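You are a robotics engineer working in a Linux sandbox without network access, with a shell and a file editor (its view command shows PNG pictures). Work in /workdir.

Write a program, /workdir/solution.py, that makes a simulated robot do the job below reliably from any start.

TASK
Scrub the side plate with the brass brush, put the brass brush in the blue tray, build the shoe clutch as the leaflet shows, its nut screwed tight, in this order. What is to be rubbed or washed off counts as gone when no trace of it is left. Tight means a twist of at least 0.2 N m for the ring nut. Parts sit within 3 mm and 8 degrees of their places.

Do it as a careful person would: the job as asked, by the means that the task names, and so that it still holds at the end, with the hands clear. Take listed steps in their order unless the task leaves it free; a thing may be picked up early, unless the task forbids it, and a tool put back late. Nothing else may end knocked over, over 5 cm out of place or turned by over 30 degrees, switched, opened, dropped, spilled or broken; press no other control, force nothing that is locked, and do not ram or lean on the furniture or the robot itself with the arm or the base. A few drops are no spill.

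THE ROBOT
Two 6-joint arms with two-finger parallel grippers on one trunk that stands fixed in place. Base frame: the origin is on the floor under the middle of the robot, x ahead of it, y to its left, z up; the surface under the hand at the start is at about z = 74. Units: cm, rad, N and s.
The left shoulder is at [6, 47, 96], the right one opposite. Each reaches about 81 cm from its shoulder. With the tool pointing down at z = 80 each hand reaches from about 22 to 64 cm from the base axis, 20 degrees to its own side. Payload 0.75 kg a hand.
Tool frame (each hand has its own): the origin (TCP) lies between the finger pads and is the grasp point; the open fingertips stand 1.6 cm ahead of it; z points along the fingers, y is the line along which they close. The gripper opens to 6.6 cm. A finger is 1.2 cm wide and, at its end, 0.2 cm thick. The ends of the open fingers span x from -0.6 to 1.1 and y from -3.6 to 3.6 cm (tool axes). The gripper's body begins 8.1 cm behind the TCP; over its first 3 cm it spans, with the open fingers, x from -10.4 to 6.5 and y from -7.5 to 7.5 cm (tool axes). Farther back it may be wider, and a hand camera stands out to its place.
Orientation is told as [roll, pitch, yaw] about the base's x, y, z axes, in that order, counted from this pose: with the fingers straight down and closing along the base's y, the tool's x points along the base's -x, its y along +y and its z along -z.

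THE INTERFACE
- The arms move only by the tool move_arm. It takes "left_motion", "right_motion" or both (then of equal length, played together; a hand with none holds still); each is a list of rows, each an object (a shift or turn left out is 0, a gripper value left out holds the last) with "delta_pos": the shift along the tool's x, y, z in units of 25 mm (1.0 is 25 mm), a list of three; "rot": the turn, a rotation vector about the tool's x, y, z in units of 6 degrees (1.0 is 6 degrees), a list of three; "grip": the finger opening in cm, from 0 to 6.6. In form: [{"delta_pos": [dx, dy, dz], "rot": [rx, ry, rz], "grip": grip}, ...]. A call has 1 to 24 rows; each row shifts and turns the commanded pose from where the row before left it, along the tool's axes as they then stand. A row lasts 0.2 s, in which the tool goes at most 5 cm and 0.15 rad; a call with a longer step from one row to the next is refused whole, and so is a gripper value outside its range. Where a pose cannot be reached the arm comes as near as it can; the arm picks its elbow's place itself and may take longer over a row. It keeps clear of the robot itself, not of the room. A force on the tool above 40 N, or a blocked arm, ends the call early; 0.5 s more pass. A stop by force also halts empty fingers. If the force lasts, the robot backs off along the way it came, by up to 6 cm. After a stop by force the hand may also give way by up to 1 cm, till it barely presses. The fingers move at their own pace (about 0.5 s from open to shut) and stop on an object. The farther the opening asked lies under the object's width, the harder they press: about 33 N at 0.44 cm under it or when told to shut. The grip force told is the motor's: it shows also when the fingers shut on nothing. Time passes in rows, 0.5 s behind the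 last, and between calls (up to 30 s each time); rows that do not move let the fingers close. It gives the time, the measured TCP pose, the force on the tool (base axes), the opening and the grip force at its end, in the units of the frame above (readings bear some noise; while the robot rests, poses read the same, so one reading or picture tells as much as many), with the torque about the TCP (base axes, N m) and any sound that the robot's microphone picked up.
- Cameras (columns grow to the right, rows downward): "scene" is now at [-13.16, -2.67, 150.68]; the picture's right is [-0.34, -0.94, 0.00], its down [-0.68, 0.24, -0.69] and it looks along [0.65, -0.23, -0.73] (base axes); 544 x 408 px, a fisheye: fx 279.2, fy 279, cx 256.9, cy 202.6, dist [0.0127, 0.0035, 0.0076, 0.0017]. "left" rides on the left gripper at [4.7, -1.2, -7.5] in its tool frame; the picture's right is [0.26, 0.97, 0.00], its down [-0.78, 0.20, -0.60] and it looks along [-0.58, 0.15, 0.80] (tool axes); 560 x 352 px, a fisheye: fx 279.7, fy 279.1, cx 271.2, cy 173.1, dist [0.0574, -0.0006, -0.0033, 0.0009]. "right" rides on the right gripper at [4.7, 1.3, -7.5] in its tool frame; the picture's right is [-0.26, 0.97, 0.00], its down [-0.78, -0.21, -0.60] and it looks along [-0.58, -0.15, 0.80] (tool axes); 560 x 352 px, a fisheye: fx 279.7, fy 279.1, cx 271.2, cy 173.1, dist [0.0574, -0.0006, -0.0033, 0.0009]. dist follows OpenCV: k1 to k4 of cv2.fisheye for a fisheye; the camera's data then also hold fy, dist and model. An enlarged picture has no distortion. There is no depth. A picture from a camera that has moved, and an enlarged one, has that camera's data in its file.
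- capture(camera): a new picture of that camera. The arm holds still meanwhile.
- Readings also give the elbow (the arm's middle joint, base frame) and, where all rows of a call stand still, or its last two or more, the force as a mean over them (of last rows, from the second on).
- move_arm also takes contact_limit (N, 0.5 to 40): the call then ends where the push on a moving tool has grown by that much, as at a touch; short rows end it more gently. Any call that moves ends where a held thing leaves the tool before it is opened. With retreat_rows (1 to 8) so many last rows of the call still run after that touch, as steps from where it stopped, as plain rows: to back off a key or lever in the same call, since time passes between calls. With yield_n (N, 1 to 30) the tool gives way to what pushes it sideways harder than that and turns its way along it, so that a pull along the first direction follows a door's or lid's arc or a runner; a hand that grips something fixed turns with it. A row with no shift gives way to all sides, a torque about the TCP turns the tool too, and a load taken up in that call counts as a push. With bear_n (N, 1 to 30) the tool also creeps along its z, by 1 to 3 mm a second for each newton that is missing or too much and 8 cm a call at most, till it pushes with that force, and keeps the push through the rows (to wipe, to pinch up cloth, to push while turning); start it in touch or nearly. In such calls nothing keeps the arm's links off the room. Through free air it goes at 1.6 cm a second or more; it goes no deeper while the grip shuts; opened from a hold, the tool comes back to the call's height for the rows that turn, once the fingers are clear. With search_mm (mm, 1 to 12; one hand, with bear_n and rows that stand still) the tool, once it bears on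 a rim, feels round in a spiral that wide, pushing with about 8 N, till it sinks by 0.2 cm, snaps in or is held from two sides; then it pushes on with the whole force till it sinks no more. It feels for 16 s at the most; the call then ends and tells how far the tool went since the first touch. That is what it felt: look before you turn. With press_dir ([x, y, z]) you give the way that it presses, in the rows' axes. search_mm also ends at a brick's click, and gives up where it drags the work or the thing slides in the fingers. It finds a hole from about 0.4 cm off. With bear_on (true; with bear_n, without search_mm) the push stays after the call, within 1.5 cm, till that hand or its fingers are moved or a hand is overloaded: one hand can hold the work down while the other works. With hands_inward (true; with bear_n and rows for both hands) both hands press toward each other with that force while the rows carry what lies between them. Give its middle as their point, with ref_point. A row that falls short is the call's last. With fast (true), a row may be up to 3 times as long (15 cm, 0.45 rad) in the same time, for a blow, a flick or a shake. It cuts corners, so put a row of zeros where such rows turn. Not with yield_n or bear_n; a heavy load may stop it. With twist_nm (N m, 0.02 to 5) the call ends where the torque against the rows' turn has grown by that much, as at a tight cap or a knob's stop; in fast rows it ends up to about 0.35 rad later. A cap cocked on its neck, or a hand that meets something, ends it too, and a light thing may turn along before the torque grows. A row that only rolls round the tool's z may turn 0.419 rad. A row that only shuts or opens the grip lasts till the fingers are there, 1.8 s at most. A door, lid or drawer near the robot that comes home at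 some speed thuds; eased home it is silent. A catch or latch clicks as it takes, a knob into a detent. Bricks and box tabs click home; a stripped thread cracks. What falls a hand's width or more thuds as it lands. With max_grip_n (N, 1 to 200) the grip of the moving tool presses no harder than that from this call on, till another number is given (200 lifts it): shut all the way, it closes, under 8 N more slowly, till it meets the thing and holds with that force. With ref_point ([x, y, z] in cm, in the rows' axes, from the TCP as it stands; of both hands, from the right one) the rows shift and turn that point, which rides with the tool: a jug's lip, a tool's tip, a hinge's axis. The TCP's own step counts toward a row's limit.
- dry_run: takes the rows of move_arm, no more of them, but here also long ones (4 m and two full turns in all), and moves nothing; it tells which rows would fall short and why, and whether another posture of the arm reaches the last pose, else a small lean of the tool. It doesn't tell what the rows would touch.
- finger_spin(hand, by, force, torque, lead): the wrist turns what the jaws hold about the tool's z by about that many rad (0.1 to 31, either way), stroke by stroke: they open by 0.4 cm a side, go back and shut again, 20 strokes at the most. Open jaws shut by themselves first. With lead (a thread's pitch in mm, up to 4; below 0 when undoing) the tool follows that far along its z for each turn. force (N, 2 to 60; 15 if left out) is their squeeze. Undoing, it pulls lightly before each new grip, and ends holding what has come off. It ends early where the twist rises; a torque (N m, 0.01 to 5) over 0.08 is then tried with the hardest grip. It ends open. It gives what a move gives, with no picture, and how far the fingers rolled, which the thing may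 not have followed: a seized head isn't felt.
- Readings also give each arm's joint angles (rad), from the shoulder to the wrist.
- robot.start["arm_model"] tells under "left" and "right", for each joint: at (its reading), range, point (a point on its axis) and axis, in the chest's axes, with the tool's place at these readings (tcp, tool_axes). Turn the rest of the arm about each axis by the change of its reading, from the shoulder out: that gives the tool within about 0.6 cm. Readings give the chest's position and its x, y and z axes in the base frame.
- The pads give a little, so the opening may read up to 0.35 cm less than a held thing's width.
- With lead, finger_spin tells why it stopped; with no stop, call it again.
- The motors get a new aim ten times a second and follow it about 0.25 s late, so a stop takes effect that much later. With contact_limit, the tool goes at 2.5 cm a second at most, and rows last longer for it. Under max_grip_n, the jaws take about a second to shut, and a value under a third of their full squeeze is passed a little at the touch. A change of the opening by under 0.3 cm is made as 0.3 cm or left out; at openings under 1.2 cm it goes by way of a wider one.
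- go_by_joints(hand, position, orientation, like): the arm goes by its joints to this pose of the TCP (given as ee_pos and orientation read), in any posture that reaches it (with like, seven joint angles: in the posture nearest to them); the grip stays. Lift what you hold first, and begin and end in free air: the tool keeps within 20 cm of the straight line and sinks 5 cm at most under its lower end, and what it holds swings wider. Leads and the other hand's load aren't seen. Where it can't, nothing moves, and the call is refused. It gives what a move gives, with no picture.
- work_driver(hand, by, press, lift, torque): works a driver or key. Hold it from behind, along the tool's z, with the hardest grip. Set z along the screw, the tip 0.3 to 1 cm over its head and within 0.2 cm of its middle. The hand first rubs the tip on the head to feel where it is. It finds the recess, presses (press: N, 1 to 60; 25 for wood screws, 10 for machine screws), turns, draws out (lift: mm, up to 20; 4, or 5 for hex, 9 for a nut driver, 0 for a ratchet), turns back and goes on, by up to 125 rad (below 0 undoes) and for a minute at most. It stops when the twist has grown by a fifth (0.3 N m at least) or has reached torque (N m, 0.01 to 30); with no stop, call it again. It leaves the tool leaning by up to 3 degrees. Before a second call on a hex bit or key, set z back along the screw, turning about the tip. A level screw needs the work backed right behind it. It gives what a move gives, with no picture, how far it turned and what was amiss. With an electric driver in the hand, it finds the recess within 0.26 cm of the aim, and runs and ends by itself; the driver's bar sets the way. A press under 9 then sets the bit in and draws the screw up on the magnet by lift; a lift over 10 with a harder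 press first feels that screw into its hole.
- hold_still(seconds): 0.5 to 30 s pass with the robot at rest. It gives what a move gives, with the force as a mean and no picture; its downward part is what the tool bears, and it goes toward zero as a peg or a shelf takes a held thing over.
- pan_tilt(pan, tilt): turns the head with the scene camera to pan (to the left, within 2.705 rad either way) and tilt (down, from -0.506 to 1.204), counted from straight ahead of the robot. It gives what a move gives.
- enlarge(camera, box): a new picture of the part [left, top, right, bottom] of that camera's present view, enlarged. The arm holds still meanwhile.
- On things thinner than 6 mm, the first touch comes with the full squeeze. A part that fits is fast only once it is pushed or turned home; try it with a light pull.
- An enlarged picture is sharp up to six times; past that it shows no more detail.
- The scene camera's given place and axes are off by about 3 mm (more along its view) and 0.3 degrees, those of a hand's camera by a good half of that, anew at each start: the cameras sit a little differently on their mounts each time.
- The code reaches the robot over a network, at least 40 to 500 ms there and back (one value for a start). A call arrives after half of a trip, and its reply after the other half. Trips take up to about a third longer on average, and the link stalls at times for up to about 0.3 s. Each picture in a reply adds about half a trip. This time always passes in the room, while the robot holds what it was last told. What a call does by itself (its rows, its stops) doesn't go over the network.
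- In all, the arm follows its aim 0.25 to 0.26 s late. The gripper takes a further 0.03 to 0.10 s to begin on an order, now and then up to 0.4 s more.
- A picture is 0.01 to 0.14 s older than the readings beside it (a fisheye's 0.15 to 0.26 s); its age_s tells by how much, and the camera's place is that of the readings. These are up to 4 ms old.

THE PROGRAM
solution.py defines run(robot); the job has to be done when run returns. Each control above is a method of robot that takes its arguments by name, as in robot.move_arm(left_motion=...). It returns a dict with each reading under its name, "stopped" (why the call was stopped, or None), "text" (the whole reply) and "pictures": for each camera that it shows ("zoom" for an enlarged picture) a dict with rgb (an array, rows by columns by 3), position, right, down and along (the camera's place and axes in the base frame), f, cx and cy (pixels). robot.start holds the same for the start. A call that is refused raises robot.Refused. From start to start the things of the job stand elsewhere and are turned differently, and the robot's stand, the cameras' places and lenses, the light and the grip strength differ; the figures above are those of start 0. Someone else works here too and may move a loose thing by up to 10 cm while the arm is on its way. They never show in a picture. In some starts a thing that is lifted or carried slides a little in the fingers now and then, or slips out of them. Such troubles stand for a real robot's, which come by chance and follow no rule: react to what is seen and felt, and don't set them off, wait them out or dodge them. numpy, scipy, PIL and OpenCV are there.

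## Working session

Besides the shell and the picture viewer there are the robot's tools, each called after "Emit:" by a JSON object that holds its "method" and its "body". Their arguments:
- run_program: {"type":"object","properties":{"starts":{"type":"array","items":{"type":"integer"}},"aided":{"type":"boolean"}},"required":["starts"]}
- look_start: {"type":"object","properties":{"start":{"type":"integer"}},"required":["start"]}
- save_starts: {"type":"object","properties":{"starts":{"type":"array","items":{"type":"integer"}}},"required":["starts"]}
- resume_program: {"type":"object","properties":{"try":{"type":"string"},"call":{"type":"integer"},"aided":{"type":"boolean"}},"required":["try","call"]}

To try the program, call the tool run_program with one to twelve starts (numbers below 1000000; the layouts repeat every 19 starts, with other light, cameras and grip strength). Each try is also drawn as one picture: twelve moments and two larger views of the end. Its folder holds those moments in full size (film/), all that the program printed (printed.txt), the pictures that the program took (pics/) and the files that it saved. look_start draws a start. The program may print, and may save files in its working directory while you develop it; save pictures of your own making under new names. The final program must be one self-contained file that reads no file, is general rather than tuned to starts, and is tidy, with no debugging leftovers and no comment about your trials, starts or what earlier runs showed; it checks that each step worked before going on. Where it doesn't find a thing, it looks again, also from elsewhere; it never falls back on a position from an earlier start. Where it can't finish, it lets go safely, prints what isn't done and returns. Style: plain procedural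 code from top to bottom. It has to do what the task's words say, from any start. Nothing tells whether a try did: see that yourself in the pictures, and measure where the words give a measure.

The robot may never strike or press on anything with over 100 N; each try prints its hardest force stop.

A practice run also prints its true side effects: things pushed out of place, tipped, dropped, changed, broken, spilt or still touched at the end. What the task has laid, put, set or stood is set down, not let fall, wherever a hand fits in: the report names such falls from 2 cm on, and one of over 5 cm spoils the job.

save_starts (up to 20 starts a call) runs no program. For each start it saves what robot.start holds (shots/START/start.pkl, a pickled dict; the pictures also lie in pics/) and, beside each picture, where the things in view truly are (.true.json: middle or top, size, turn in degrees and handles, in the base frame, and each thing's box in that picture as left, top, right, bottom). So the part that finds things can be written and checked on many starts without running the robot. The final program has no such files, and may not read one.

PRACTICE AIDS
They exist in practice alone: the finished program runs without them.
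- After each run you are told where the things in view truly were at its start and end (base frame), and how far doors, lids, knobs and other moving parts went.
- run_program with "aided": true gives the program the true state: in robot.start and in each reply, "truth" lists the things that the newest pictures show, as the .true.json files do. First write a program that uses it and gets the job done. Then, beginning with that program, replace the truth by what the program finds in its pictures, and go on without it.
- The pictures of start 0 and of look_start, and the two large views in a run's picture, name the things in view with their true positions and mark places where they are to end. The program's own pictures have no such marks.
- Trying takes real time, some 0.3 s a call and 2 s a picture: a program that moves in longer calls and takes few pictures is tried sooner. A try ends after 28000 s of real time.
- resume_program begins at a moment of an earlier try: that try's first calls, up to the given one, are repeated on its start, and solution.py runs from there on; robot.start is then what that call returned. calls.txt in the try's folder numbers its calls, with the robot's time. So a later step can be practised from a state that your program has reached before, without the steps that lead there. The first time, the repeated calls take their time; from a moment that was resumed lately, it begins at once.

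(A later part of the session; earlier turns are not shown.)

```bash
cd /workdir; ls; wc -l src/*; cat src/a_base.py src/b_shapes.py
```

```text
build.py
dev.py
ed.py
exp1.py
exp2.py
explore1.py
explore2.py
explore3.py
explore4.py
fake.py
g
g_brush.py
g_finger.py
g_holder.py
g_rest.py
geo.py
lib0.py
log_tail.py
mont.py
pics
runs
shots
show.py
solution.py
src
src_bak3
src_bak4
start0
t.py
t_plan.py
t_s2.py
t_s3.py
t_see.py
t_survey.py
v
which.py
  105 src/a_base.py
  163 src/b_shapes.py
  169 src/c_vision.py
  238 src/d_arm.py
  332 src/e_survey.py
  304 src/f_plan.py
  264 src/g_hands.py
  113 src/h_scrub.py
  216 src/i_build.py
   18 src/y_main.py
 1922 total
"""Scrub the side plate, put the brush in its tray and build the shoe clutch.

Parts are found by fitting the edges of their shapes to enlarged pictures. The hand cameras also
tell where the soft arms truly are, so every grasp and every fit is steered by sight.
Lengths are in cm; poses are 4 x 4 matrices in the base frame unless their name says otherwise.
"""
import contextlib
import itertools

import cv2
import numpy as np
from scipy.spatial.transform import Rotation

TABLE_Z = 74.0
BOARD_Z = TABLE_Z + 1.2
HANDS = ("left", "right")
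UP = np.array([0.0, 0.0, 1.0])
TOOL_DOWN = np.diag([-1.0, 1.0, -1.0])
rad = np.radians
norm = np.linalg.norm


class Failed(Exception):
    """A step did not work; the message tells what was seen or felt."""


# ---------------------------------------------------------------- geometry

def turn(vector):
    return cv2.Rodrigues(np.asarray(vector, float))[0]


def turn_vector(matrix):
    return Rotation.from_matrix(matrix[:3, :3]).as_rotvec()


def rot_x(angle):
    return turn([angle, 0, 0])


def rot_y(angle):
    return turn([0, angle, 0])


def rot_z(angle):
    return turn([0, 0, angle])


def frame(position=(0, 0, 0), axes=np.eye(3)):
    pose = np.eye(4)
    pose[:3, :3], pose[:3, 3] = axes, position
    return pose


def inverse(pose):
    return frame(-pose[:3, :3].T @ pose[:3, 3], pose[:3, :3].T)


def apply(pose, points):
    return np.asarray(points, float) @ pose[:3, :3].T + pose[:3, 3]


def shifted(pose, shift):
    return frame(pose[:3, 3] + shift, pose[:3, :3])


def raised_by(poses, height):
    return frame(height * UP) @ poses


def backed_off(tools, distance):
    return tools @ frame(-distance * UP)


def turned_about(pose, point, vector):
    rotation = turn(vector)
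    return frame(point + rotation @ (pose[:3, 3] - point), rotation @ pose[:3, :3])


def yaw_of(pose):
    return np.arctan2(pose[1, 0], pose[0, 0])


def lean_of(pose):
    return np.arccos(np.clip(pose[2, 2], -1, 1))


def wrap(angle, period=2 * np.pi):
    return (angle + period / 2) % period - period / 2


def unit(vector):
    return vector / max(norm(vector), 1e-9)


def polar(radius, degrees, z=0.0):
    return np.array([radius * np.cos(rad(degrees)), radius * np.sin(rad(degrees)), z])


def turn_between(a, b):
    """The shortest rotation vector that takes the unit vector a to b."""
    axis = np.cross(a, b)
    return unit(axis) * np.arctan2(norm(axis), a @ b)


# ---------------------------------------------------------------- the shapes of the things
# An edge is a table of points with their tangents. A solid is an upright ring sector
# (x, y, inner radius, outer radius, first angle, last angle, bottom, top) or a box (low, high).

def arc(centre, radius, first=0, last=360, step=0.2):
    count = max(10, int(radius * rad(last - first) / step))
    a = rad(first + (last - first) * (np.arange(count) + 0.5) / count)
    ring = np.c_[np.cos(a), np.sin(a), 0 * a]
    return np.c_[np.asarray(centre) + radius * ring, np.cross(UP, ring)]


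def line(start, end, step=0.2):
    start, end = np.asarray(start, float), np.asarray(end, float)
    count = max(2, int(norm(end - start) / step))
    along = (np.arange(count)[:, None] + 0.5) / count
    return np.c_[start + along * (end - start), np.tile(unit(end - start), (count, 1))]


def rectangle(x0, x1, y0, y1, z, step=0.4):
    corners = [(x0, y0, z), (x1, y0, z), (x1, y1, z), (x0, y1, z)]
    return np.vstack([line(corners[i - 1], corners[i], step) for i in range(4)])


def rod(centre, radius, bottom, top):
    return (centre[0], centre[1], 0.0, radius, -180, 180, bottom, top)


def shape(name, edges, middle, radius, rings=(), boxes=(), rods=(), period=None):
    """rods are solids whose outlines count as edges; period is the turn that looks the same."""
    rings, skin = list(rings) + list(rods), [np.zeros((0, 6))]
    for x, y, inner, outer, first, last, bottom, top in rings:
        skin += [arc((x, y, z), r, first, last, 0.8) for r in (inner, outer) if r for z in (bottom, top)]
    skin = [np.vstack(skin)[:, :3]] + [list(itertools.product(*zip(*box))) for box in boxes]
    return dict(name=name, edges=np.vstack(edges), middle=np.array(middle, float), radius=radius, rings=rings,
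                boxes=list(boxes), rods=list(rods), period=period, skin=np.vstack(skin))


PIN_CIRCLE, PIN_TOP, DISC_TOP, SHAFT_TOP = 3.5, 5.6, 3.3, 9.8
SHOE_HEIGHT, NUT_HEIGHT, DRUM_HEIGHT = 1.5, 1.2, 4.8
O = np.zeros(3)


def holder_shape():
    edges = [rectangle(-6.94, 6.94, -6.94, 6.94, 1.34, 0.7), arc(DISC_TOP * UP, 4.89, step=0.3),
             arc(3.0 * UP, 4.89, step=0.6), arc(3.4 * UP, 1.29), arc(8.04 * UP, 0.84),
             arc(SHAFT_TOP * UP, 0.5)]
    rods = [rod(O, 0.843, 3.4, 8.0), rod(O, 0.585, 8.2, 9.7)]
    for place in (0, 120, 240):
        for angle, radius, top, tip, bevel in ((0, 0.393, PIN_TOP, 0.267, 0.2), (72, 0.288, 4.6, 0.192, 0.15)):
            foot = polar(PIN_CIRCLE, place + angle)
            edges += [arc(foot + top * UP, tip), arc(foot + DISC_TOP * UP, radius)]
            rods.append(rod(foot, radius, DISC_TOP, top - bevel))
    return shape("holder", edges, (0, 0, 4), 8.0, [rod(O, 4.89, 3.0, DISC_TOP), rod(O, 1.8, 1.4, 3.0)],
                 [((-6.94, -6.94, 0), (6.94, 6.94, 1.34))], rods)


def shoe_shape():
    top, inner, outer = SHOE_HEIGHT, 2.443, 4.602
    edges = [arc(1.4 * UP, 4.895, 8, 88), arc(0.1 * UP, 4.895, 8, 88, 0.4), arc(O, outer, -15, 8, 0.4)]
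    for z in (0, top):
        edges += [arc(z * UP, inner, -15, 90, 0.15), arc(polar(PIN_CIRCLE, 0, z), 0.424, step=0.13),
                  arc(polar(PIN_CIRCLE, 72, z), 0.345, step=0.13)]
        edges += [line(polar(inner, a, z), polar(outer, a, z), 0.15) for a in (-15.08, 90)]
    edges += [arc(top * UP, outer, -15, 90)]
    edges += [line(polar(r, a), polar(r, a, top), 0.15) for r in (inner, outer) for a in (-15.08, 90)]
    return shape("shoe", edges, polar(3.3, 38, top / 2), 3.8,
                 [(0, 0, inner, outer, -15.08, 90, 0, top), (0, 0, 4.5, 4.895, 8, 88, 0.1, 1.4)])


def plate_shape():
    edges = [arc(0.2 * UP, 4.8, step=0.25), arc(O, 4.8, step=0.5), arc(0.2 * UP, 1.87, step=0.15), arc(O, 1.87, step=0.3)]
    edges += [arc(polar(PIN_CIRCLE, a, 0.2), 0.43, step=0.1) for a in (0, 120, 240)]
    rings = [(0, 0, inner, outer, -180, 180, 0, 0.2) for inner, outer in ((1.87, 3.8), (3.2, 4.8))]
    return shape("plate", edges, (0, 0, 0.1), 5.0, rings, period=rad(120))


def drum_shape():
    edges = [arc(2.69 * UP, 5.4, step=0.3), arc(O, 5.4, step=0.3), arc(DRUM_HEIGHT * UP, 0.864, step=0.1)]
    return shape("drum", edges, (0, 0, 2.8), 6.0, rods=[rod(O, 5.4, 0, 2.69), rod(O, 2.0, 2.69, DRUM_HEIGHT)], period=0)


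def nut_shape():
    edges = [arc(z * UP, r, step=0.1) for z in (0, NUT_HEIGHT) for r in (1.405, 0.631)]
    return shape("nut", edges, (0, 0, NUT_HEIGHT / 2), 1.9, rods=[rod(O, 1.405, 0, NUT_HEIGHT)], period=0)


def brush_shape():
    outline = [(-8.5, 0.31), (-7, 0.68), (-4, 0.8), (-0.5, 0.6), (1.5, 0.49), (4.2, 0.62), (8.5, 0.66)]
    edges, boxes = [], [((-7.35, -0.73, 2.0), (-0.6, 0.73, 3.13)), ((4.6, -0.5, 0), (8.1, 0.5, 1.33))]
    for (x0, w0), (x1, w1) in zip(outline, outline[1:]):
        boxes.append(((x0, -min(w0, w1), 1.33), (x1, min(w0, w1), 2.03)))
        for side, z in itertools.product((-1, 1), (1.33,) if -8 < x0 < -1 else (1.33, 2.03)):
            edges.append(line((x0, side * w0, z), (x1, side * w1, z), 0.2))
    for x, width, bottom, top in ((-8.5, 0.31, 1.33, 2.03), (8.5, 0.66, 1.33, 2.03), (-7.42, 0.72, 2.2, 2.95), (-0.56, 0.72, 2.2, 2.95)):
        edges += [line((x, side * width, bottom), (x, side * width, top), 0.12) for side in (-1, 1)]
        edges += [line((x, -width, z), (x, width, z), 0.12) for z in ((bottom, top) if top < 2.5 else (3.13,))]
    edges += [line((-7.1, y, 3.13), (-0.9, y, 3.13), 0.3) for y in (-0.73, 0.73)]
    return shape("brush", edges, (0, 0, 1.9), 9.0, boxes=boxes)


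def tray_shape():
    edges = [rectangle(-10.2, 10.2, -3.35, 3.35, z) for z in (0.1, 1.75)] + [rectangle(-9.95, 9.95, -3.1, 3.1, 0.45)]
    boxes = [((-10.2, -3.35, 0), (10.2, 3.35, 0.4))]
    boxes += [((x, -3.35, 0), (x + 0.25, 3.35, 1.75)) for x in (-10.2, 9.95)]
    boxes += [((-10.2, y, 0), (10.2, y + 0.25, 1.75)) for y in (-3.35, 3.1)]
    return shape("tray", edges, (0, 0, 0.9), 11.0, boxes=boxes, period=np.pi)


def board_shape():
    """The board with its brush rest and the plate's posts, on the table."""
    posts = [rod(PLATE_STAND + polar(PIN_CIRCLE, a), 0.7, 0, PLATE_STAND[2]) for a in (-90, 30, 150)]
    boxes = [((-16, -26, -1.2), (16, 26, 0)), ((-22.5, -70, -9), (60, 70, -1.2)), ((-12.2, 2.5, 0), (-8.8, 4.5, 1.33))]
    return shape("board", [rectangle(-16, 16, -26, 26, 0, 1.0)], O, 99.0, posts, boxes)


def surroundings_shape():
    """Where the leaflet stands behind the board and the basket to its left."""
    return shape("surroundings", [line(O, UP)], O, 99.0, boxes=[((19.5, -70, -2), (60, 70, 27)), ((3, 27.5, -2), (60, 70, 12))])


def finger_shape(opening):
    """The outlines of the finger ends as the hand camera sees them, in the tool's frame."""
    edges = []
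    for side in (-1, 1):
        ends = [(-0.205, 0.02, 1.66), (0.757, 0.02, 1.66), (-1.5, 0.37, -2), (0.757, 0.29, 1.66), (1.51, 1.82, -2)]
        a, b, c, d, e = (np.array(ends) + [0, opening / 2, 0]) * [1, side, 1]
        edges += [line(a, b, 0.06)[1:-1], line(a, c, 0.15)[1:], line(d, e, 0.15)[1:]]
    return shape("fingers", edges, UP, 5.0)


def hand_shape(opening):
    """A gripper as an obstacle, in its tool's frame."""
    half = opening / 2
    spans = [(-0.7, 1.1, half + 0.9, 0, 1.66), (-1.8, 1.7, half + 2.1, -3, 0), (-3, 2.5, half + 2.9, -6.3, -3),
             (-3.2, 3, 6.3, -8.1, -6.3), (-3, 3, 7.5, -11, -8.1), (-10.4, 6.5, 2.6, -13, -6.9), (-3.5, 3.5, 4, -22, -11)]
    return shape("hand", [line(O, UP)], -8 * UP, 16.0, boxes=[((x0, -y, z0), (x1, y, z1)) for x0, x1, y, z0, z1 in spans])


HOLES = {"shoe": [polar(PIN_CIRCLE, 0), polar(PIN_CIRCLE, 72)], "plate": [polar(PIN_CIRCLE, a) for a in (0, 120, 240)],
         "drum": [O], "nut": [O]}
PLATE_STAND = np.array([-9.8, 14.6, 1.4])
HOLDER, SHOE, PLATE, DRUM, NUT = holder_shape(), shoe_shape(), plate_shape(), drum_shape(), nut_shape()
BRUSH, TRAY, BOARD, SURROUNDINGS = brush_shape(), tray_shape(), board_shape(), surroundings_shape()


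def clearance(thing, points):
    """The distance of points (in the thing's own frame) from its surface; below zero inside."""
    x, y, z = points[..., 0], points[..., 1], points[..., 2]
    nearest = np.full(x.shape, np.inf)
    for cx, cy, inner, outer, first, last, bottom, top in thing["rings"]:
        r = np.hypot(x - cx, y - cy)
        gap = np.maximum(r - outer, np.maximum(bottom - z, z - top))
        if inner:
            gap = np.maximum(gap, inner - r)
        if last - first < 360:
            beyond = np.abs(wrap(np.arctan2(y - cy, x - cx) - rad(first + last) / 2)) - rad(last - first) / 2
            gap = np.maximum(gap, r * np.sin(np.minimum(beyond, np.pi / 2)))
        nearest = np.minimum(nearest, gap)
    for low, high in thing["boxes"]:
        nearest = np.minimum(nearest, np.maximum(low - points, points - high).max(-1))
    return nearest
```

```bash
cd /workdir; cat src/c_vision.py src/d_arm.py
```

```text
# ---------------------------------------------------------------- fitting shapes to pictures

def camera_pose(picture):
    axes = np.c_[picture["right"], picture["down"], picture["along"]]
    return frame(picture["position"], Rotation.from_matrix(axes).as_matrix())


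def seen_from(picture, pose):
    """The same picture with its camera put at another pose."""
    return dict(picture, position=pose[:3, 3], right=pose[:3, 0], down=pose[:3, 1], along=pose[:3, 2])


def project(picture, points):
    d = np.asarray(points, float) - picture["position"]
    x, y, z = d @ picture["right"], d @ picture["down"], d @ picture["along"]
    if picture.get("model") == "fisheye":
        r = np.maximum(np.hypot(x, y), 1e-9)
        t = np.arctan2(r, z)
        scale = t * np.polyval(np.r_[picture["dist"][::-1], 1], t * t) / r
    else:
        scale = 1 / np.maximum(z, 0.5)
    return np.stack([picture["cx"] + picture["f"] * x * scale,
                     picture["cy"] + picture.get("fy", picture["f"]) * y * scale], -1)


def on_plane(picture, pixels, z):
    """The points at height z that pixels of an enlarged picture show."""
    across = (np.asarray(pixels) - [picture["cx"], picture["cy"]]) / picture["f"]
    rays = across @ np.array([picture["right"], picture["down"]]) + picture["along"]
    return picture["position"] + rays * (z - picture["position"][2]) / rays[..., 2:]


def sample(image, pixels):
    pixels = pixels.astype(np.float32)
    return cv2.remap(image, pixels[..., 0], pixels[..., 1], cv2.INTER_LINEAR, borderMode=cv2.BORDER_REPLICATE)


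def smooth(picture, sigma=1.0):
    key = ("smooth", sigma)
    if key not in picture:
        picture[key] = cv2.GaussianBlur(16 * np.sqrt(picture["rgb"].astype(np.float32) + 4), (0, 0), sigma)
    return picture[key]


def edge_maps(picture, blur):
    """For eight directions, how clearly an edge runs near each pixel (0 to 1)."""
    key = ("edges", blur)
    if key not in picture:
        image = smooth(picture, 1.2)
        gx, gy = cv2.Sobel(image, -1, 1, 0) / 8, cv2.Sobel(image, -1, 0, 1) / 8
        xx, xy, yy = (gx * gx).sum(2), (gx * gy).sum(2), (gy * gy).sum(2)
        maps = []
        for a in np.arange(8, dtype=np.float32) * np.float32(np.pi / 8):
            c, s = np.cos(a), np.sin(a)
            across = np.maximum(c * c * xx + 2 * c * s * xy + s * s * yy, 0)
            g = np.maximum(np.sqrt(across) - 1.5 * np.sqrt(np.maximum(xx + yy - across, 0)) - 0.4, 0)
            maps.append(cv2.GaussianBlur(g / (g + 2.5), (0, 0), blur))
        picture[key] = np.array(maps)
    return picture[key]


RAY_STEPS = np.r_[0.06, 0.11, 0.18, np.arange(0.28, 2, 0.15), np.arange(2.1, 11, 0.3)]


def in_sight(picture, points, things):
    """Which points the camera sees, past the things (shape, pose) and the picture's own mask."""
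    pixels = project(picture, points)
    height, width = picture["rgb"].shape[:2]
    seen = (pixels > 3).all(1) & (pixels < [width - 4, height - 4]).all(1)
    if "mask" in picture:
        seen[seen] = picture["mask"][pixels[seen, 1].astype(int), pixels[seen, 0].astype(int)] == 0
    for thing, pose in things:
        own, eye = apply(inverse(pose), points[seen]), apply(inverse(pose), picture["position"])
        rays = (eye - own) / norm(eye - own, axis=1)[:, None]
        path = (own[:, None] + RAY_STEPS[:, None] * rays[:, None]).astype(np.float32)
        seen[seen] = clearance(thing, path).min(1) > -0.015
    return seen


def visible_edges(picture, thing, pose, others=()):
    eye = apply(inverse(pose), picture["position"])
    edges = [thing["edges"]]
    for x, y, _, radius, _, _, bottom, top in thing["rods"]:
        facing = np.degrees(np.arctan2(eye[1] - y, eye[0] - x))
        spread = np.degrees(np.arccos(min(1, radius / np.hypot(eye[0] - x, eye[1] - y))))
        for foot in (polar(radius, facing + side * spread) + [x, y, 0] for side in (-1, 1)):
            edges.append(line(foot + bottom * UP, foot + top * UP))
    edges = np.vstack(edges)
    return edges[in_sight(picture, apply(pose, edges[:, :3]), [(thing, pose), *others])]


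def edge_pixels(picture, edges, pose):
    """Where edge points fall in the picture, and the directions across them."""
    pixels = project(picture, apply(pose, edges[:, :3]))
    along = project(picture, apply(pose, edges[:, :3] + 0.01 * edges[:, 3:])) - pixels
    return pixels, along[:, ::-1] * [-1, 1] / np.maximum(norm(along, axis=1), 1e-9)[:, None]


def best_shift(picture, thing, pose, edges, reach, stride):
    """Slide a pose across the view by up to reach pixels to where its edges match best."""
    maps = edge_maps(picture, max(1.0, 0.8 * stride))
    pixels, across = edge_pixels(picture, edges, pose)
    bins = np.round(np.arctan2(across[:, 1], across[:, 0]) * 8 / np.pi).astype(int) % 8
    steps = np.arange(-(reach // stride), reach // stride + 1).astype(int) * stride
    u = np.clip(np.round(pixels[:, :1]).astype(int) + steps, 0, maps.shape[2] - 1)
    v = np.clip(np.round(pixels[:, 1:]).astype(int) + steps, 0, maps.shape[1] - 1)
    votes = maps[bins[:, None, None], v[:, :, None], u[:, None, :]].mean(0)
    row, column = np.unravel_index(votes.argmax(), votes.shape)
    depth = (apply(pose, thing["middle"]) - picture["position"]) @ picture["along"]
    shift = (steps[column] * picture["right"] + steps[row] * picture["down"]) * depth / picture["f"]
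    return votes.max(), shifted(pose, shift)


def nearest_edges(picture, pixels, across, reach):
    """For each point, how far across its edge the picture's edge lies, and how clear that is."""
    offsets = np.arange(-reach - 1, reach + 1.01, 0.5)
    path = pixels[:, None] + offsets[:, None] * across[:, None]
    along = across[:, None, ::-1] * [-1, 1]
    profile = sum(sample(smooth(picture), path + k * along) for k in (-2, 0, 2)) / 3
    slope = norm(profile[:, 2:] - profile[:, :-2], axis=2)
    before, here, after, offsets = slope[:, :-2], slope[:, 1:-1], slope[:, 2:], offsets[2:-2]
    merit = here / (here + 5) * ((here >= after) & (here > before)) * np.exp(-(offsets / reach) ** 2)
    at = (np.arange(len(pixels)), merit.argmax(1))
    bend = np.minimum(before[at] - 2 * here[at] + after[at], -1e-6)
    offset = offsets[at[1]] + 0.25 * np.clip((before[at] - after[at]) / bend, -1, 1)
    return offset, here[at] ** 2 / (here[at] ** 2 + 9) * (merit[at] > 0)


def refine(picture, thing, pose, others=(), reaches=(8, 6, 4, 3, 2, 2), slack=(1.0, 0.1), edges=None):
    """Pull a pose onto the picture's edges; slack is how far (cm, rad) it is expected to be off.

    Gives the pose and the share of the visible edge points that lie on an edge of the picture."""
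    prior, stiffness = pose, np.repeat(1 / np.array(slack, float), 6 // len(slack)) ** 2
    for step, reach in enumerate(reaches):
        if edges is None or step == len(reaches) // 2:
            edges = visible_edges(picture, thing, pose, others)
        if len(edges) < 20:
            return prior, 0.0
        pixels, across = edge_pixels(picture, edges, pose)
        offset, clear = nearest_edges(picture, pixels, across, reach)
        points, middle = apply(pose, edges[:, :3]), apply(pose, thing["middle"])
        pull = np.stack([((project(picture, points + 0.001 * axis) - pixels) * across).sum(1) / 0.001
                         for axis in np.eye(3)], 1)
        jacobian = np.c_[pull, np.cross(points - middle, pull)]
        drift = np.r_[middle - apply(prior, thing["middle"]), turn_vector(pose @ inverse(prior))]
        change = np.zeros(6)
        for width in reach * np.array([0.7, 0.4, 0.3, 0.25, 0.25]):
            weight = 0.3 * clear / (1 + ((offset - jacobian @ change) / width) ** 2) ** 2
            change = np.linalg.solve(jacobian.T @ (weight[:, None] * jacobian) + np.diag(stiffness),
                                     jacobian.T @ (weight * offset) - stiffness * drift)
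        pose = shifted(turned_about(pose, middle, change[3:]), change[:3])
    return pose, float(np.mean(clear * np.exp(-((offset - jacobian @ change) / 1.2) ** 2)))


def fit(picture, thing, guesses, reach, others=(), slack=(1.0, 0.1), keep=3):
    """The best fit of a shape near any of the guessed poses, up to reach cm across the view."""
    scale = picture["f"] / norm(apply(guesses[0], thing["middle"]) - picture["position"])
    stride = int(np.clip(reach * scale / 12, 2, 5))
    rough = []
    for guess in guesses:
        edges = visible_edges(picture, dict(thing, edges=thing["edges"][::2]), guess, others)
        if len(edges) >= 20:
            rough.append(best_shift(picture, thing, guess, edges, reach * scale, stride))
    rough.sort(key=lambda found: -found[0])
    fine = [refine(picture, thing, pose, others, (3 * stride, 2 * stride, 6, 4, 3, 2, 2), slack)
            for _, pose in rough[:keep]]
    return max(fine, key=lambda found: found[1], default=(guesses[0], 0.0))


# ---------------------------------------------------------------- the arms
# An arm has three poses: the one sent, the one read, and the true one. Friction keeps each joint's
# reading within a band around what was sent; the hand camera tells how the true pose lies from it.

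SHOULDERS = {"left": np.array([6.0, 47.0, 96.0]), "right": np.array([6.0, -47.0, 96.0])}
UPPER_ARM, FOREARM, WRIST_TO_TCP = 30.594, 30.0, 20.0
JOINT_LOW = np.array([-2.5, -1.0, 0.45, -2.3, 0.25, -3.02])
JOINT_HIGH = np.array([2.5, 1.41, 2.7, 2.3, 2.17, 3.02])
FRICTION_BAND = np.array([5.5, 30, 16, 8, 12, 8]) / 1000
RUN_UP = np.array([8, 14, 10, 18, 14, 18]) / 1000
OPEN = 6.6
arms = {}
world = {}  # name -> (shape, pose) of everything on the bench or in a hand
built = {}  # name -> (shape, pose in the holder's frame) of the parts that are fitted


def other(hand):
    return HANDS[hand == "left"]


def hand_with(name):
    return next((hand for hand in HANDS if arms[hand]["holds"] == name), None)


def joints_for(hand, poses):
    """The six joint angles for a pose or a stack of poses; the elbow is straight beyond reach."""
    wrist = poses[..., :3, 3] - WRIST_TO_TCP * poses[..., :3, 2] - SHOULDERS[hand]
    x, y, z = np.moveaxis(wrist, -1, 0)
    waist = np.arctan2(y, x)
    elbow = np.arccos(np.clip((x * x + y * y + z * z - UPPER_ARM ** 2 - FOREARM ** 2) / (2 * UPPER_ARM * FOREARM), -1, 1))
    shoulder = np.arctan2(np.hypot(x, y), z) - np.arctan2(FOREARM * np.sin(elbow), UPPER_ARM + FOREARM * np.cos(elbow))
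    slope = shoulder + elbow
    along = np.stack([np.sin(slope) * np.cos(waist), np.sin(slope) * np.sin(waist), np.cos(slope)], -1)
    side = np.stack([-np.sin(waist), np.cos(waist), 0 * waist], -1)
    m = np.stack([np.cross(side, along), side, along], -2) @ poses[..., :3, :3]
    return np.stack([waist, shoulder, elbow, np.arctan2(m[..., 1, 2], m[..., 0, 2]),
                     np.arccos(np.clip(m[..., 2, 2], -1, 1)), np.arctan2(m[..., 2, 1], -m[..., 2, 0])], -1)


def pose_for(hand, joints):
    waist, shoulder, elbow, roll, pitch, spin = joints
    upper = rot_z(waist) @ rot_y(shoulder)
    lower = upper @ rot_y(elbow)
    axes = lower @ rot_z(roll) @ rot_y(pitch) @ rot_z(spin)
    return frame(SHOULDERS[hand] + UPPER_ARM * upper[:, 2] + FOREARM * lower[:, 2] + WRIST_TO_TCP * axes[:, 2], axes)


def as_read(hand, poses):
    """What the arm reads when its tool truly is at these poses."""
    read = np.array(poses)
    read[..., :3, :3] = arms[hand]["twist"].T @ read[..., :3, :3]
    read[..., :3, 3] -= arms[hand]["offset"]
    return read


def as_true(hand, read):
    return frame(read[:3, 3] + arms[hand]["offset"], arms[hand]["twist"] @ read[:3, :3])


def tool_pose(hand):
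    return as_true(hand, arms[hand]["read"])


def hand_as_thing(hand):
    return hand_shape(arms[hand]["width"]), tool_pose(hand)


def carry_along(hand):
    name = arms[hand]["holds"]
    if name:
        world[name] = (world[name][0], tool_pose(hand) @ arms[hand]["in_hand"])


def correct_hand(hand, true_pose):
    read = arms[hand]["read"]
    twist = Rotation.from_matrix(true_pose[:3, :3] @ read[:3, :3].T).as_matrix()
    arms[hand].update(offset=true_pose[:3, 3] - read[:3, 3], twist=twist)
    carry_along(hand)


def joint_room(hand, poses):
    """How far (rad) the tightest joint is from its limit at these true poses; below zero beyond it."""
    joints = joints_for(hand, as_read(hand, poses))
    return (np.minimum(joints - JOINT_LOW, JOINT_HIGH - joints) * [1, 2.5, 0.5, 1, 1, 1]).min(-1)


def take_readings(reply):
    for hand, arm in arms.items():
        axes = Rotation.from_euler("xyz", reply[hand + "_orientation"]).as_matrix() @ TOOL_DOWN
        arm.update(read=frame(reply[hand + "_ee_pos"], axes), width=reply[hand + "_grip_width"])
    return reply


def wake_arms(robot):
    for hand in HANDS:
        arms[hand] = dict(twist=np.eye(3), offset=np.zeros(3), holds=None, tried=[], stop="", calibration=0.5,
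                          band=FRICTION_BAND, way=np.ones(6), lag=-FRICTION_BAND / 3)
    take_readings(robot.start)
    for hand, arm in arms.items():
        picture = robot.start["pictures"].get(hand) or robot.capture(camera=hand)["pictures"][hand]
        arm.update(sent=arm["read"], lens=picture, mount=inverse(arm["read"]) @ camera_pose(picture))
        calibrate_camera(hand, picture)


def calibrate_camera(hand, picture):
    """Place a hand's camera on its mount by the fingers that it shows."""
    arm = arms[hand]
    pose, quality = refine(picture, finger_shape(arm["width"]), arm["read"], (), (8, 6, 5, 4, 3, 2, 2), (0.3, 0.0003))
    if quality > arm["calibration"]:
        arm.update(mount=inverse(pose) @ camera_pose(picture), calibration=quality)


def between(start, end, share):
    step = turn_vector(inverse(start) @ end)
    return frame(start[:3, 3] + share * (end[:3, 3] - start[:3, 3]), start[:3, :3] @ turn(share * step))


def rows_between(start, end, stride=4.5, swing=0.14):
    step = inverse(start) @ end
    return int(max(1, np.ceil(norm(step[:3, 3]) / stride), np.ceil(norm(turn_vector(step)) / swing)))


def send(robot, hand, waypoints, **options):
    """Play waypoints (pose, opening or None) as rows. Gives whether all of them were played."""
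    arm, rows = arms[hand], []
    last = arm["sent"]
    for pose, opening in waypoints:
        count, start = rows_between(last, pose, 4.9, 0.148), last
        for k in range(1, count + 1):
            here = between(start, pose, k / count)
            step, last = inverse(last) @ here, here
            row = dict(delta_pos=(step[:3, 3] / 2.5).tolist(), rot=(turn_vector(step) / rad(6)).tolist())
            rows.append((row if opening is None else dict(row, grip=float(np.clip(opening, 0, OPEN))), here))
    for part in np.array_split(np.arange(len(rows)), -(-len(rows) // 24)):
        reply = take_readings(robot.move_arm(**{hand + "_motion": [rows[k][0] for k in part]}, **options))
        carry_along(hand)
        arm["stop"] = reply["stopped"] or ("out of reach" if "out of reach" in reply["text"] else "")
        if arm["stop"]:
            arm["sent"] = arm["read"]
            return False
        arm["sent"] = rows[part[-1]][1]
    return True


def follow(robot, hand, path, opening=None, **options):
    """Lead the tool through true poses, sending each joint ahead by its friction. Gives whether it got there."""
    arm, waypoints = arms[hand], []
    last = joints_for(hand, arm["read"])
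    lag = last - joints_for(hand, arm["sent"])
    for joints in joints_for(hand, as_read(hand, np.array(path))):
        moves = np.abs(joints - last) > 0.0004
        way = np.where(moves, np.sign(joints - last), arm["way"])
        arm.update(lag=arm["lag"] - (way != arm["way"]) * way * arm["band"], way=way)
        new_lag = np.where(moves, arm["lag"], lag)
        if not waypoints and np.abs(new_lag - lag).max() > 0.008:
            waypoints.append((pose_for(hand, last - new_lag), opening))
        lag, last = new_lag, np.where(moves, joints, last)
        waypoints.append((pose_for(hand, last - lag), opening))
    return send(robot, hand, waypoints, **options)


def has_lost_load(hand):
    return bool(arms[hand]["holds"]) and (arms[hand]["width"] < 0.6 or "left the tool" in arms[hand]["stop"])


def check_load(hand):
    if has_lost_load(hand):
        raise Failed(f"the {arms[hand]['holds']} has slipped out of the {hand} hand")


def move(robot, hand, path, opening=None):
    """Follow a path through free air, and learn the friction from where the joints come to rest."""
    arm = arms[hand]
    way, lag, start = arm["way"], arm["lag"], joints_for(hand, arm["read"])
    got_there = follow(robot, hand, path, opening)
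    check_load(hand)
    if not got_there:
        raise Failed(f"the {hand} arm did not get through: {arm['stop']}")
    end = joints_for(hand, arm["read"])
    arm["lag"] = end - joints_for(hand, arm["sent"])
    turned_back = (way != arm["way"]) & (np.abs(end - start) > 0.001) & (np.abs(end - start).max() < 0.15)
    seen = np.clip(np.abs(arm["lag"] - lag), 0.6 * FRICTION_BAND, 1.5 * FRICTION_BAND)
    arm["band"] = np.where(turned_back, 0.6 * arm["band"] + 0.4 * seen, arm["band"])


def settle(robot, hand, tool, onward=-UP):
    """Come to a pose with each joint turning the way it will go on, so that friction and play repeat."""
    here, further = joints_for(hand, as_read(hand, np.array([tool, shifted(tool, onward)])))
    way = np.where(np.abs(further - here) > 0.003, np.sign(further - here), arms[hand]["way"])
    start = as_true(hand, pose_for(hand, here - way * RUN_UP - 0.3 * (further - here)))
    move(robot, hand, straight(tool_pose(hand), start) + [between(start, tool, share) for share in (0, 0.5, 0.85, 1)])


def set_grip(robot, hand, opening):
    send(robot, hand, [(arms[hand]["sent"], opening)])


def straight(start, end, stride=1.5):
    """Poses along a straight line, slowing toward its end."""
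    count = rows_between(start, end, stride, 0.08)
    return [between(start, end, 1 - (1 - k / count) ** 1.3) for k in range(1, count + 1)]


def by_joints(hand, start, end):
    """Poses along the even turning of all joints, easing out at the end."""
    first, last = joints_for(hand, as_read(hand, np.array([start, end])))
    shares = np.linspace(0, 1, 40)
    poses = [pose_for(hand, first + share * (last - first)) for share in shares]
    steps = [inverse(a) @ b for a, b in zip(poses, poses[1:])]
    rows = np.r_[0, np.cumsum([max(norm(s[:3, 3]) / 4.2, norm(turn_vector(s)) / 0.135, 1e-4) for s in steps])]
    marks = np.linspace(0, rows[-1], int(rows[-1]) + 2)
    marks = np.r_[marks[1:-1], 0.25 * marks[-2] + 0.75 * marks[-1], marks[-1]]
    return [as_true(hand, pose_for(hand, first + share * (last - first))) for share in np.interp(marks, rows, shares)]


def zoom(robot, camera, lens, point, radius):
    """An enlarged picture of what lies within radius of a point; lens is the camera's whole view."""
    height, width = lens["rgb"].shape[:2]
    half = np.clip(radius * lens["f"] / norm(point - lens["position"]), 45, height / 2)
    u, v = np.clip(project(lens, point), half, [width - half, height - half])
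    box = [int(u - half), int(v - half), int(u + half), int(v + half)]
    return seen_from(robot.enlarge(camera=camera, box=box)["pictures"]["zoom"], camera_pose(lens))


def tool_axes(heading, pitch, flipped=False):
    """Fingers down, then swung out along heading by pitch; the camera faces back unless flipped."""
    return rot_z(heading) @ rot_y(-pitch) @ TOOL_DOWN @ rot_z(np.pi * flipped)


def bearing(hand, point):
    return np.arctan2(point[1] - SHOULDERS[hand][1], point[0] - SHOULDERS[hand][0])


def park_pose(hand):
    point = np.array([28.0, 44.0 if hand == "left" else -44.0, 98.0])
    return frame(point, tool_axes(bearing(hand, point), 0))
```

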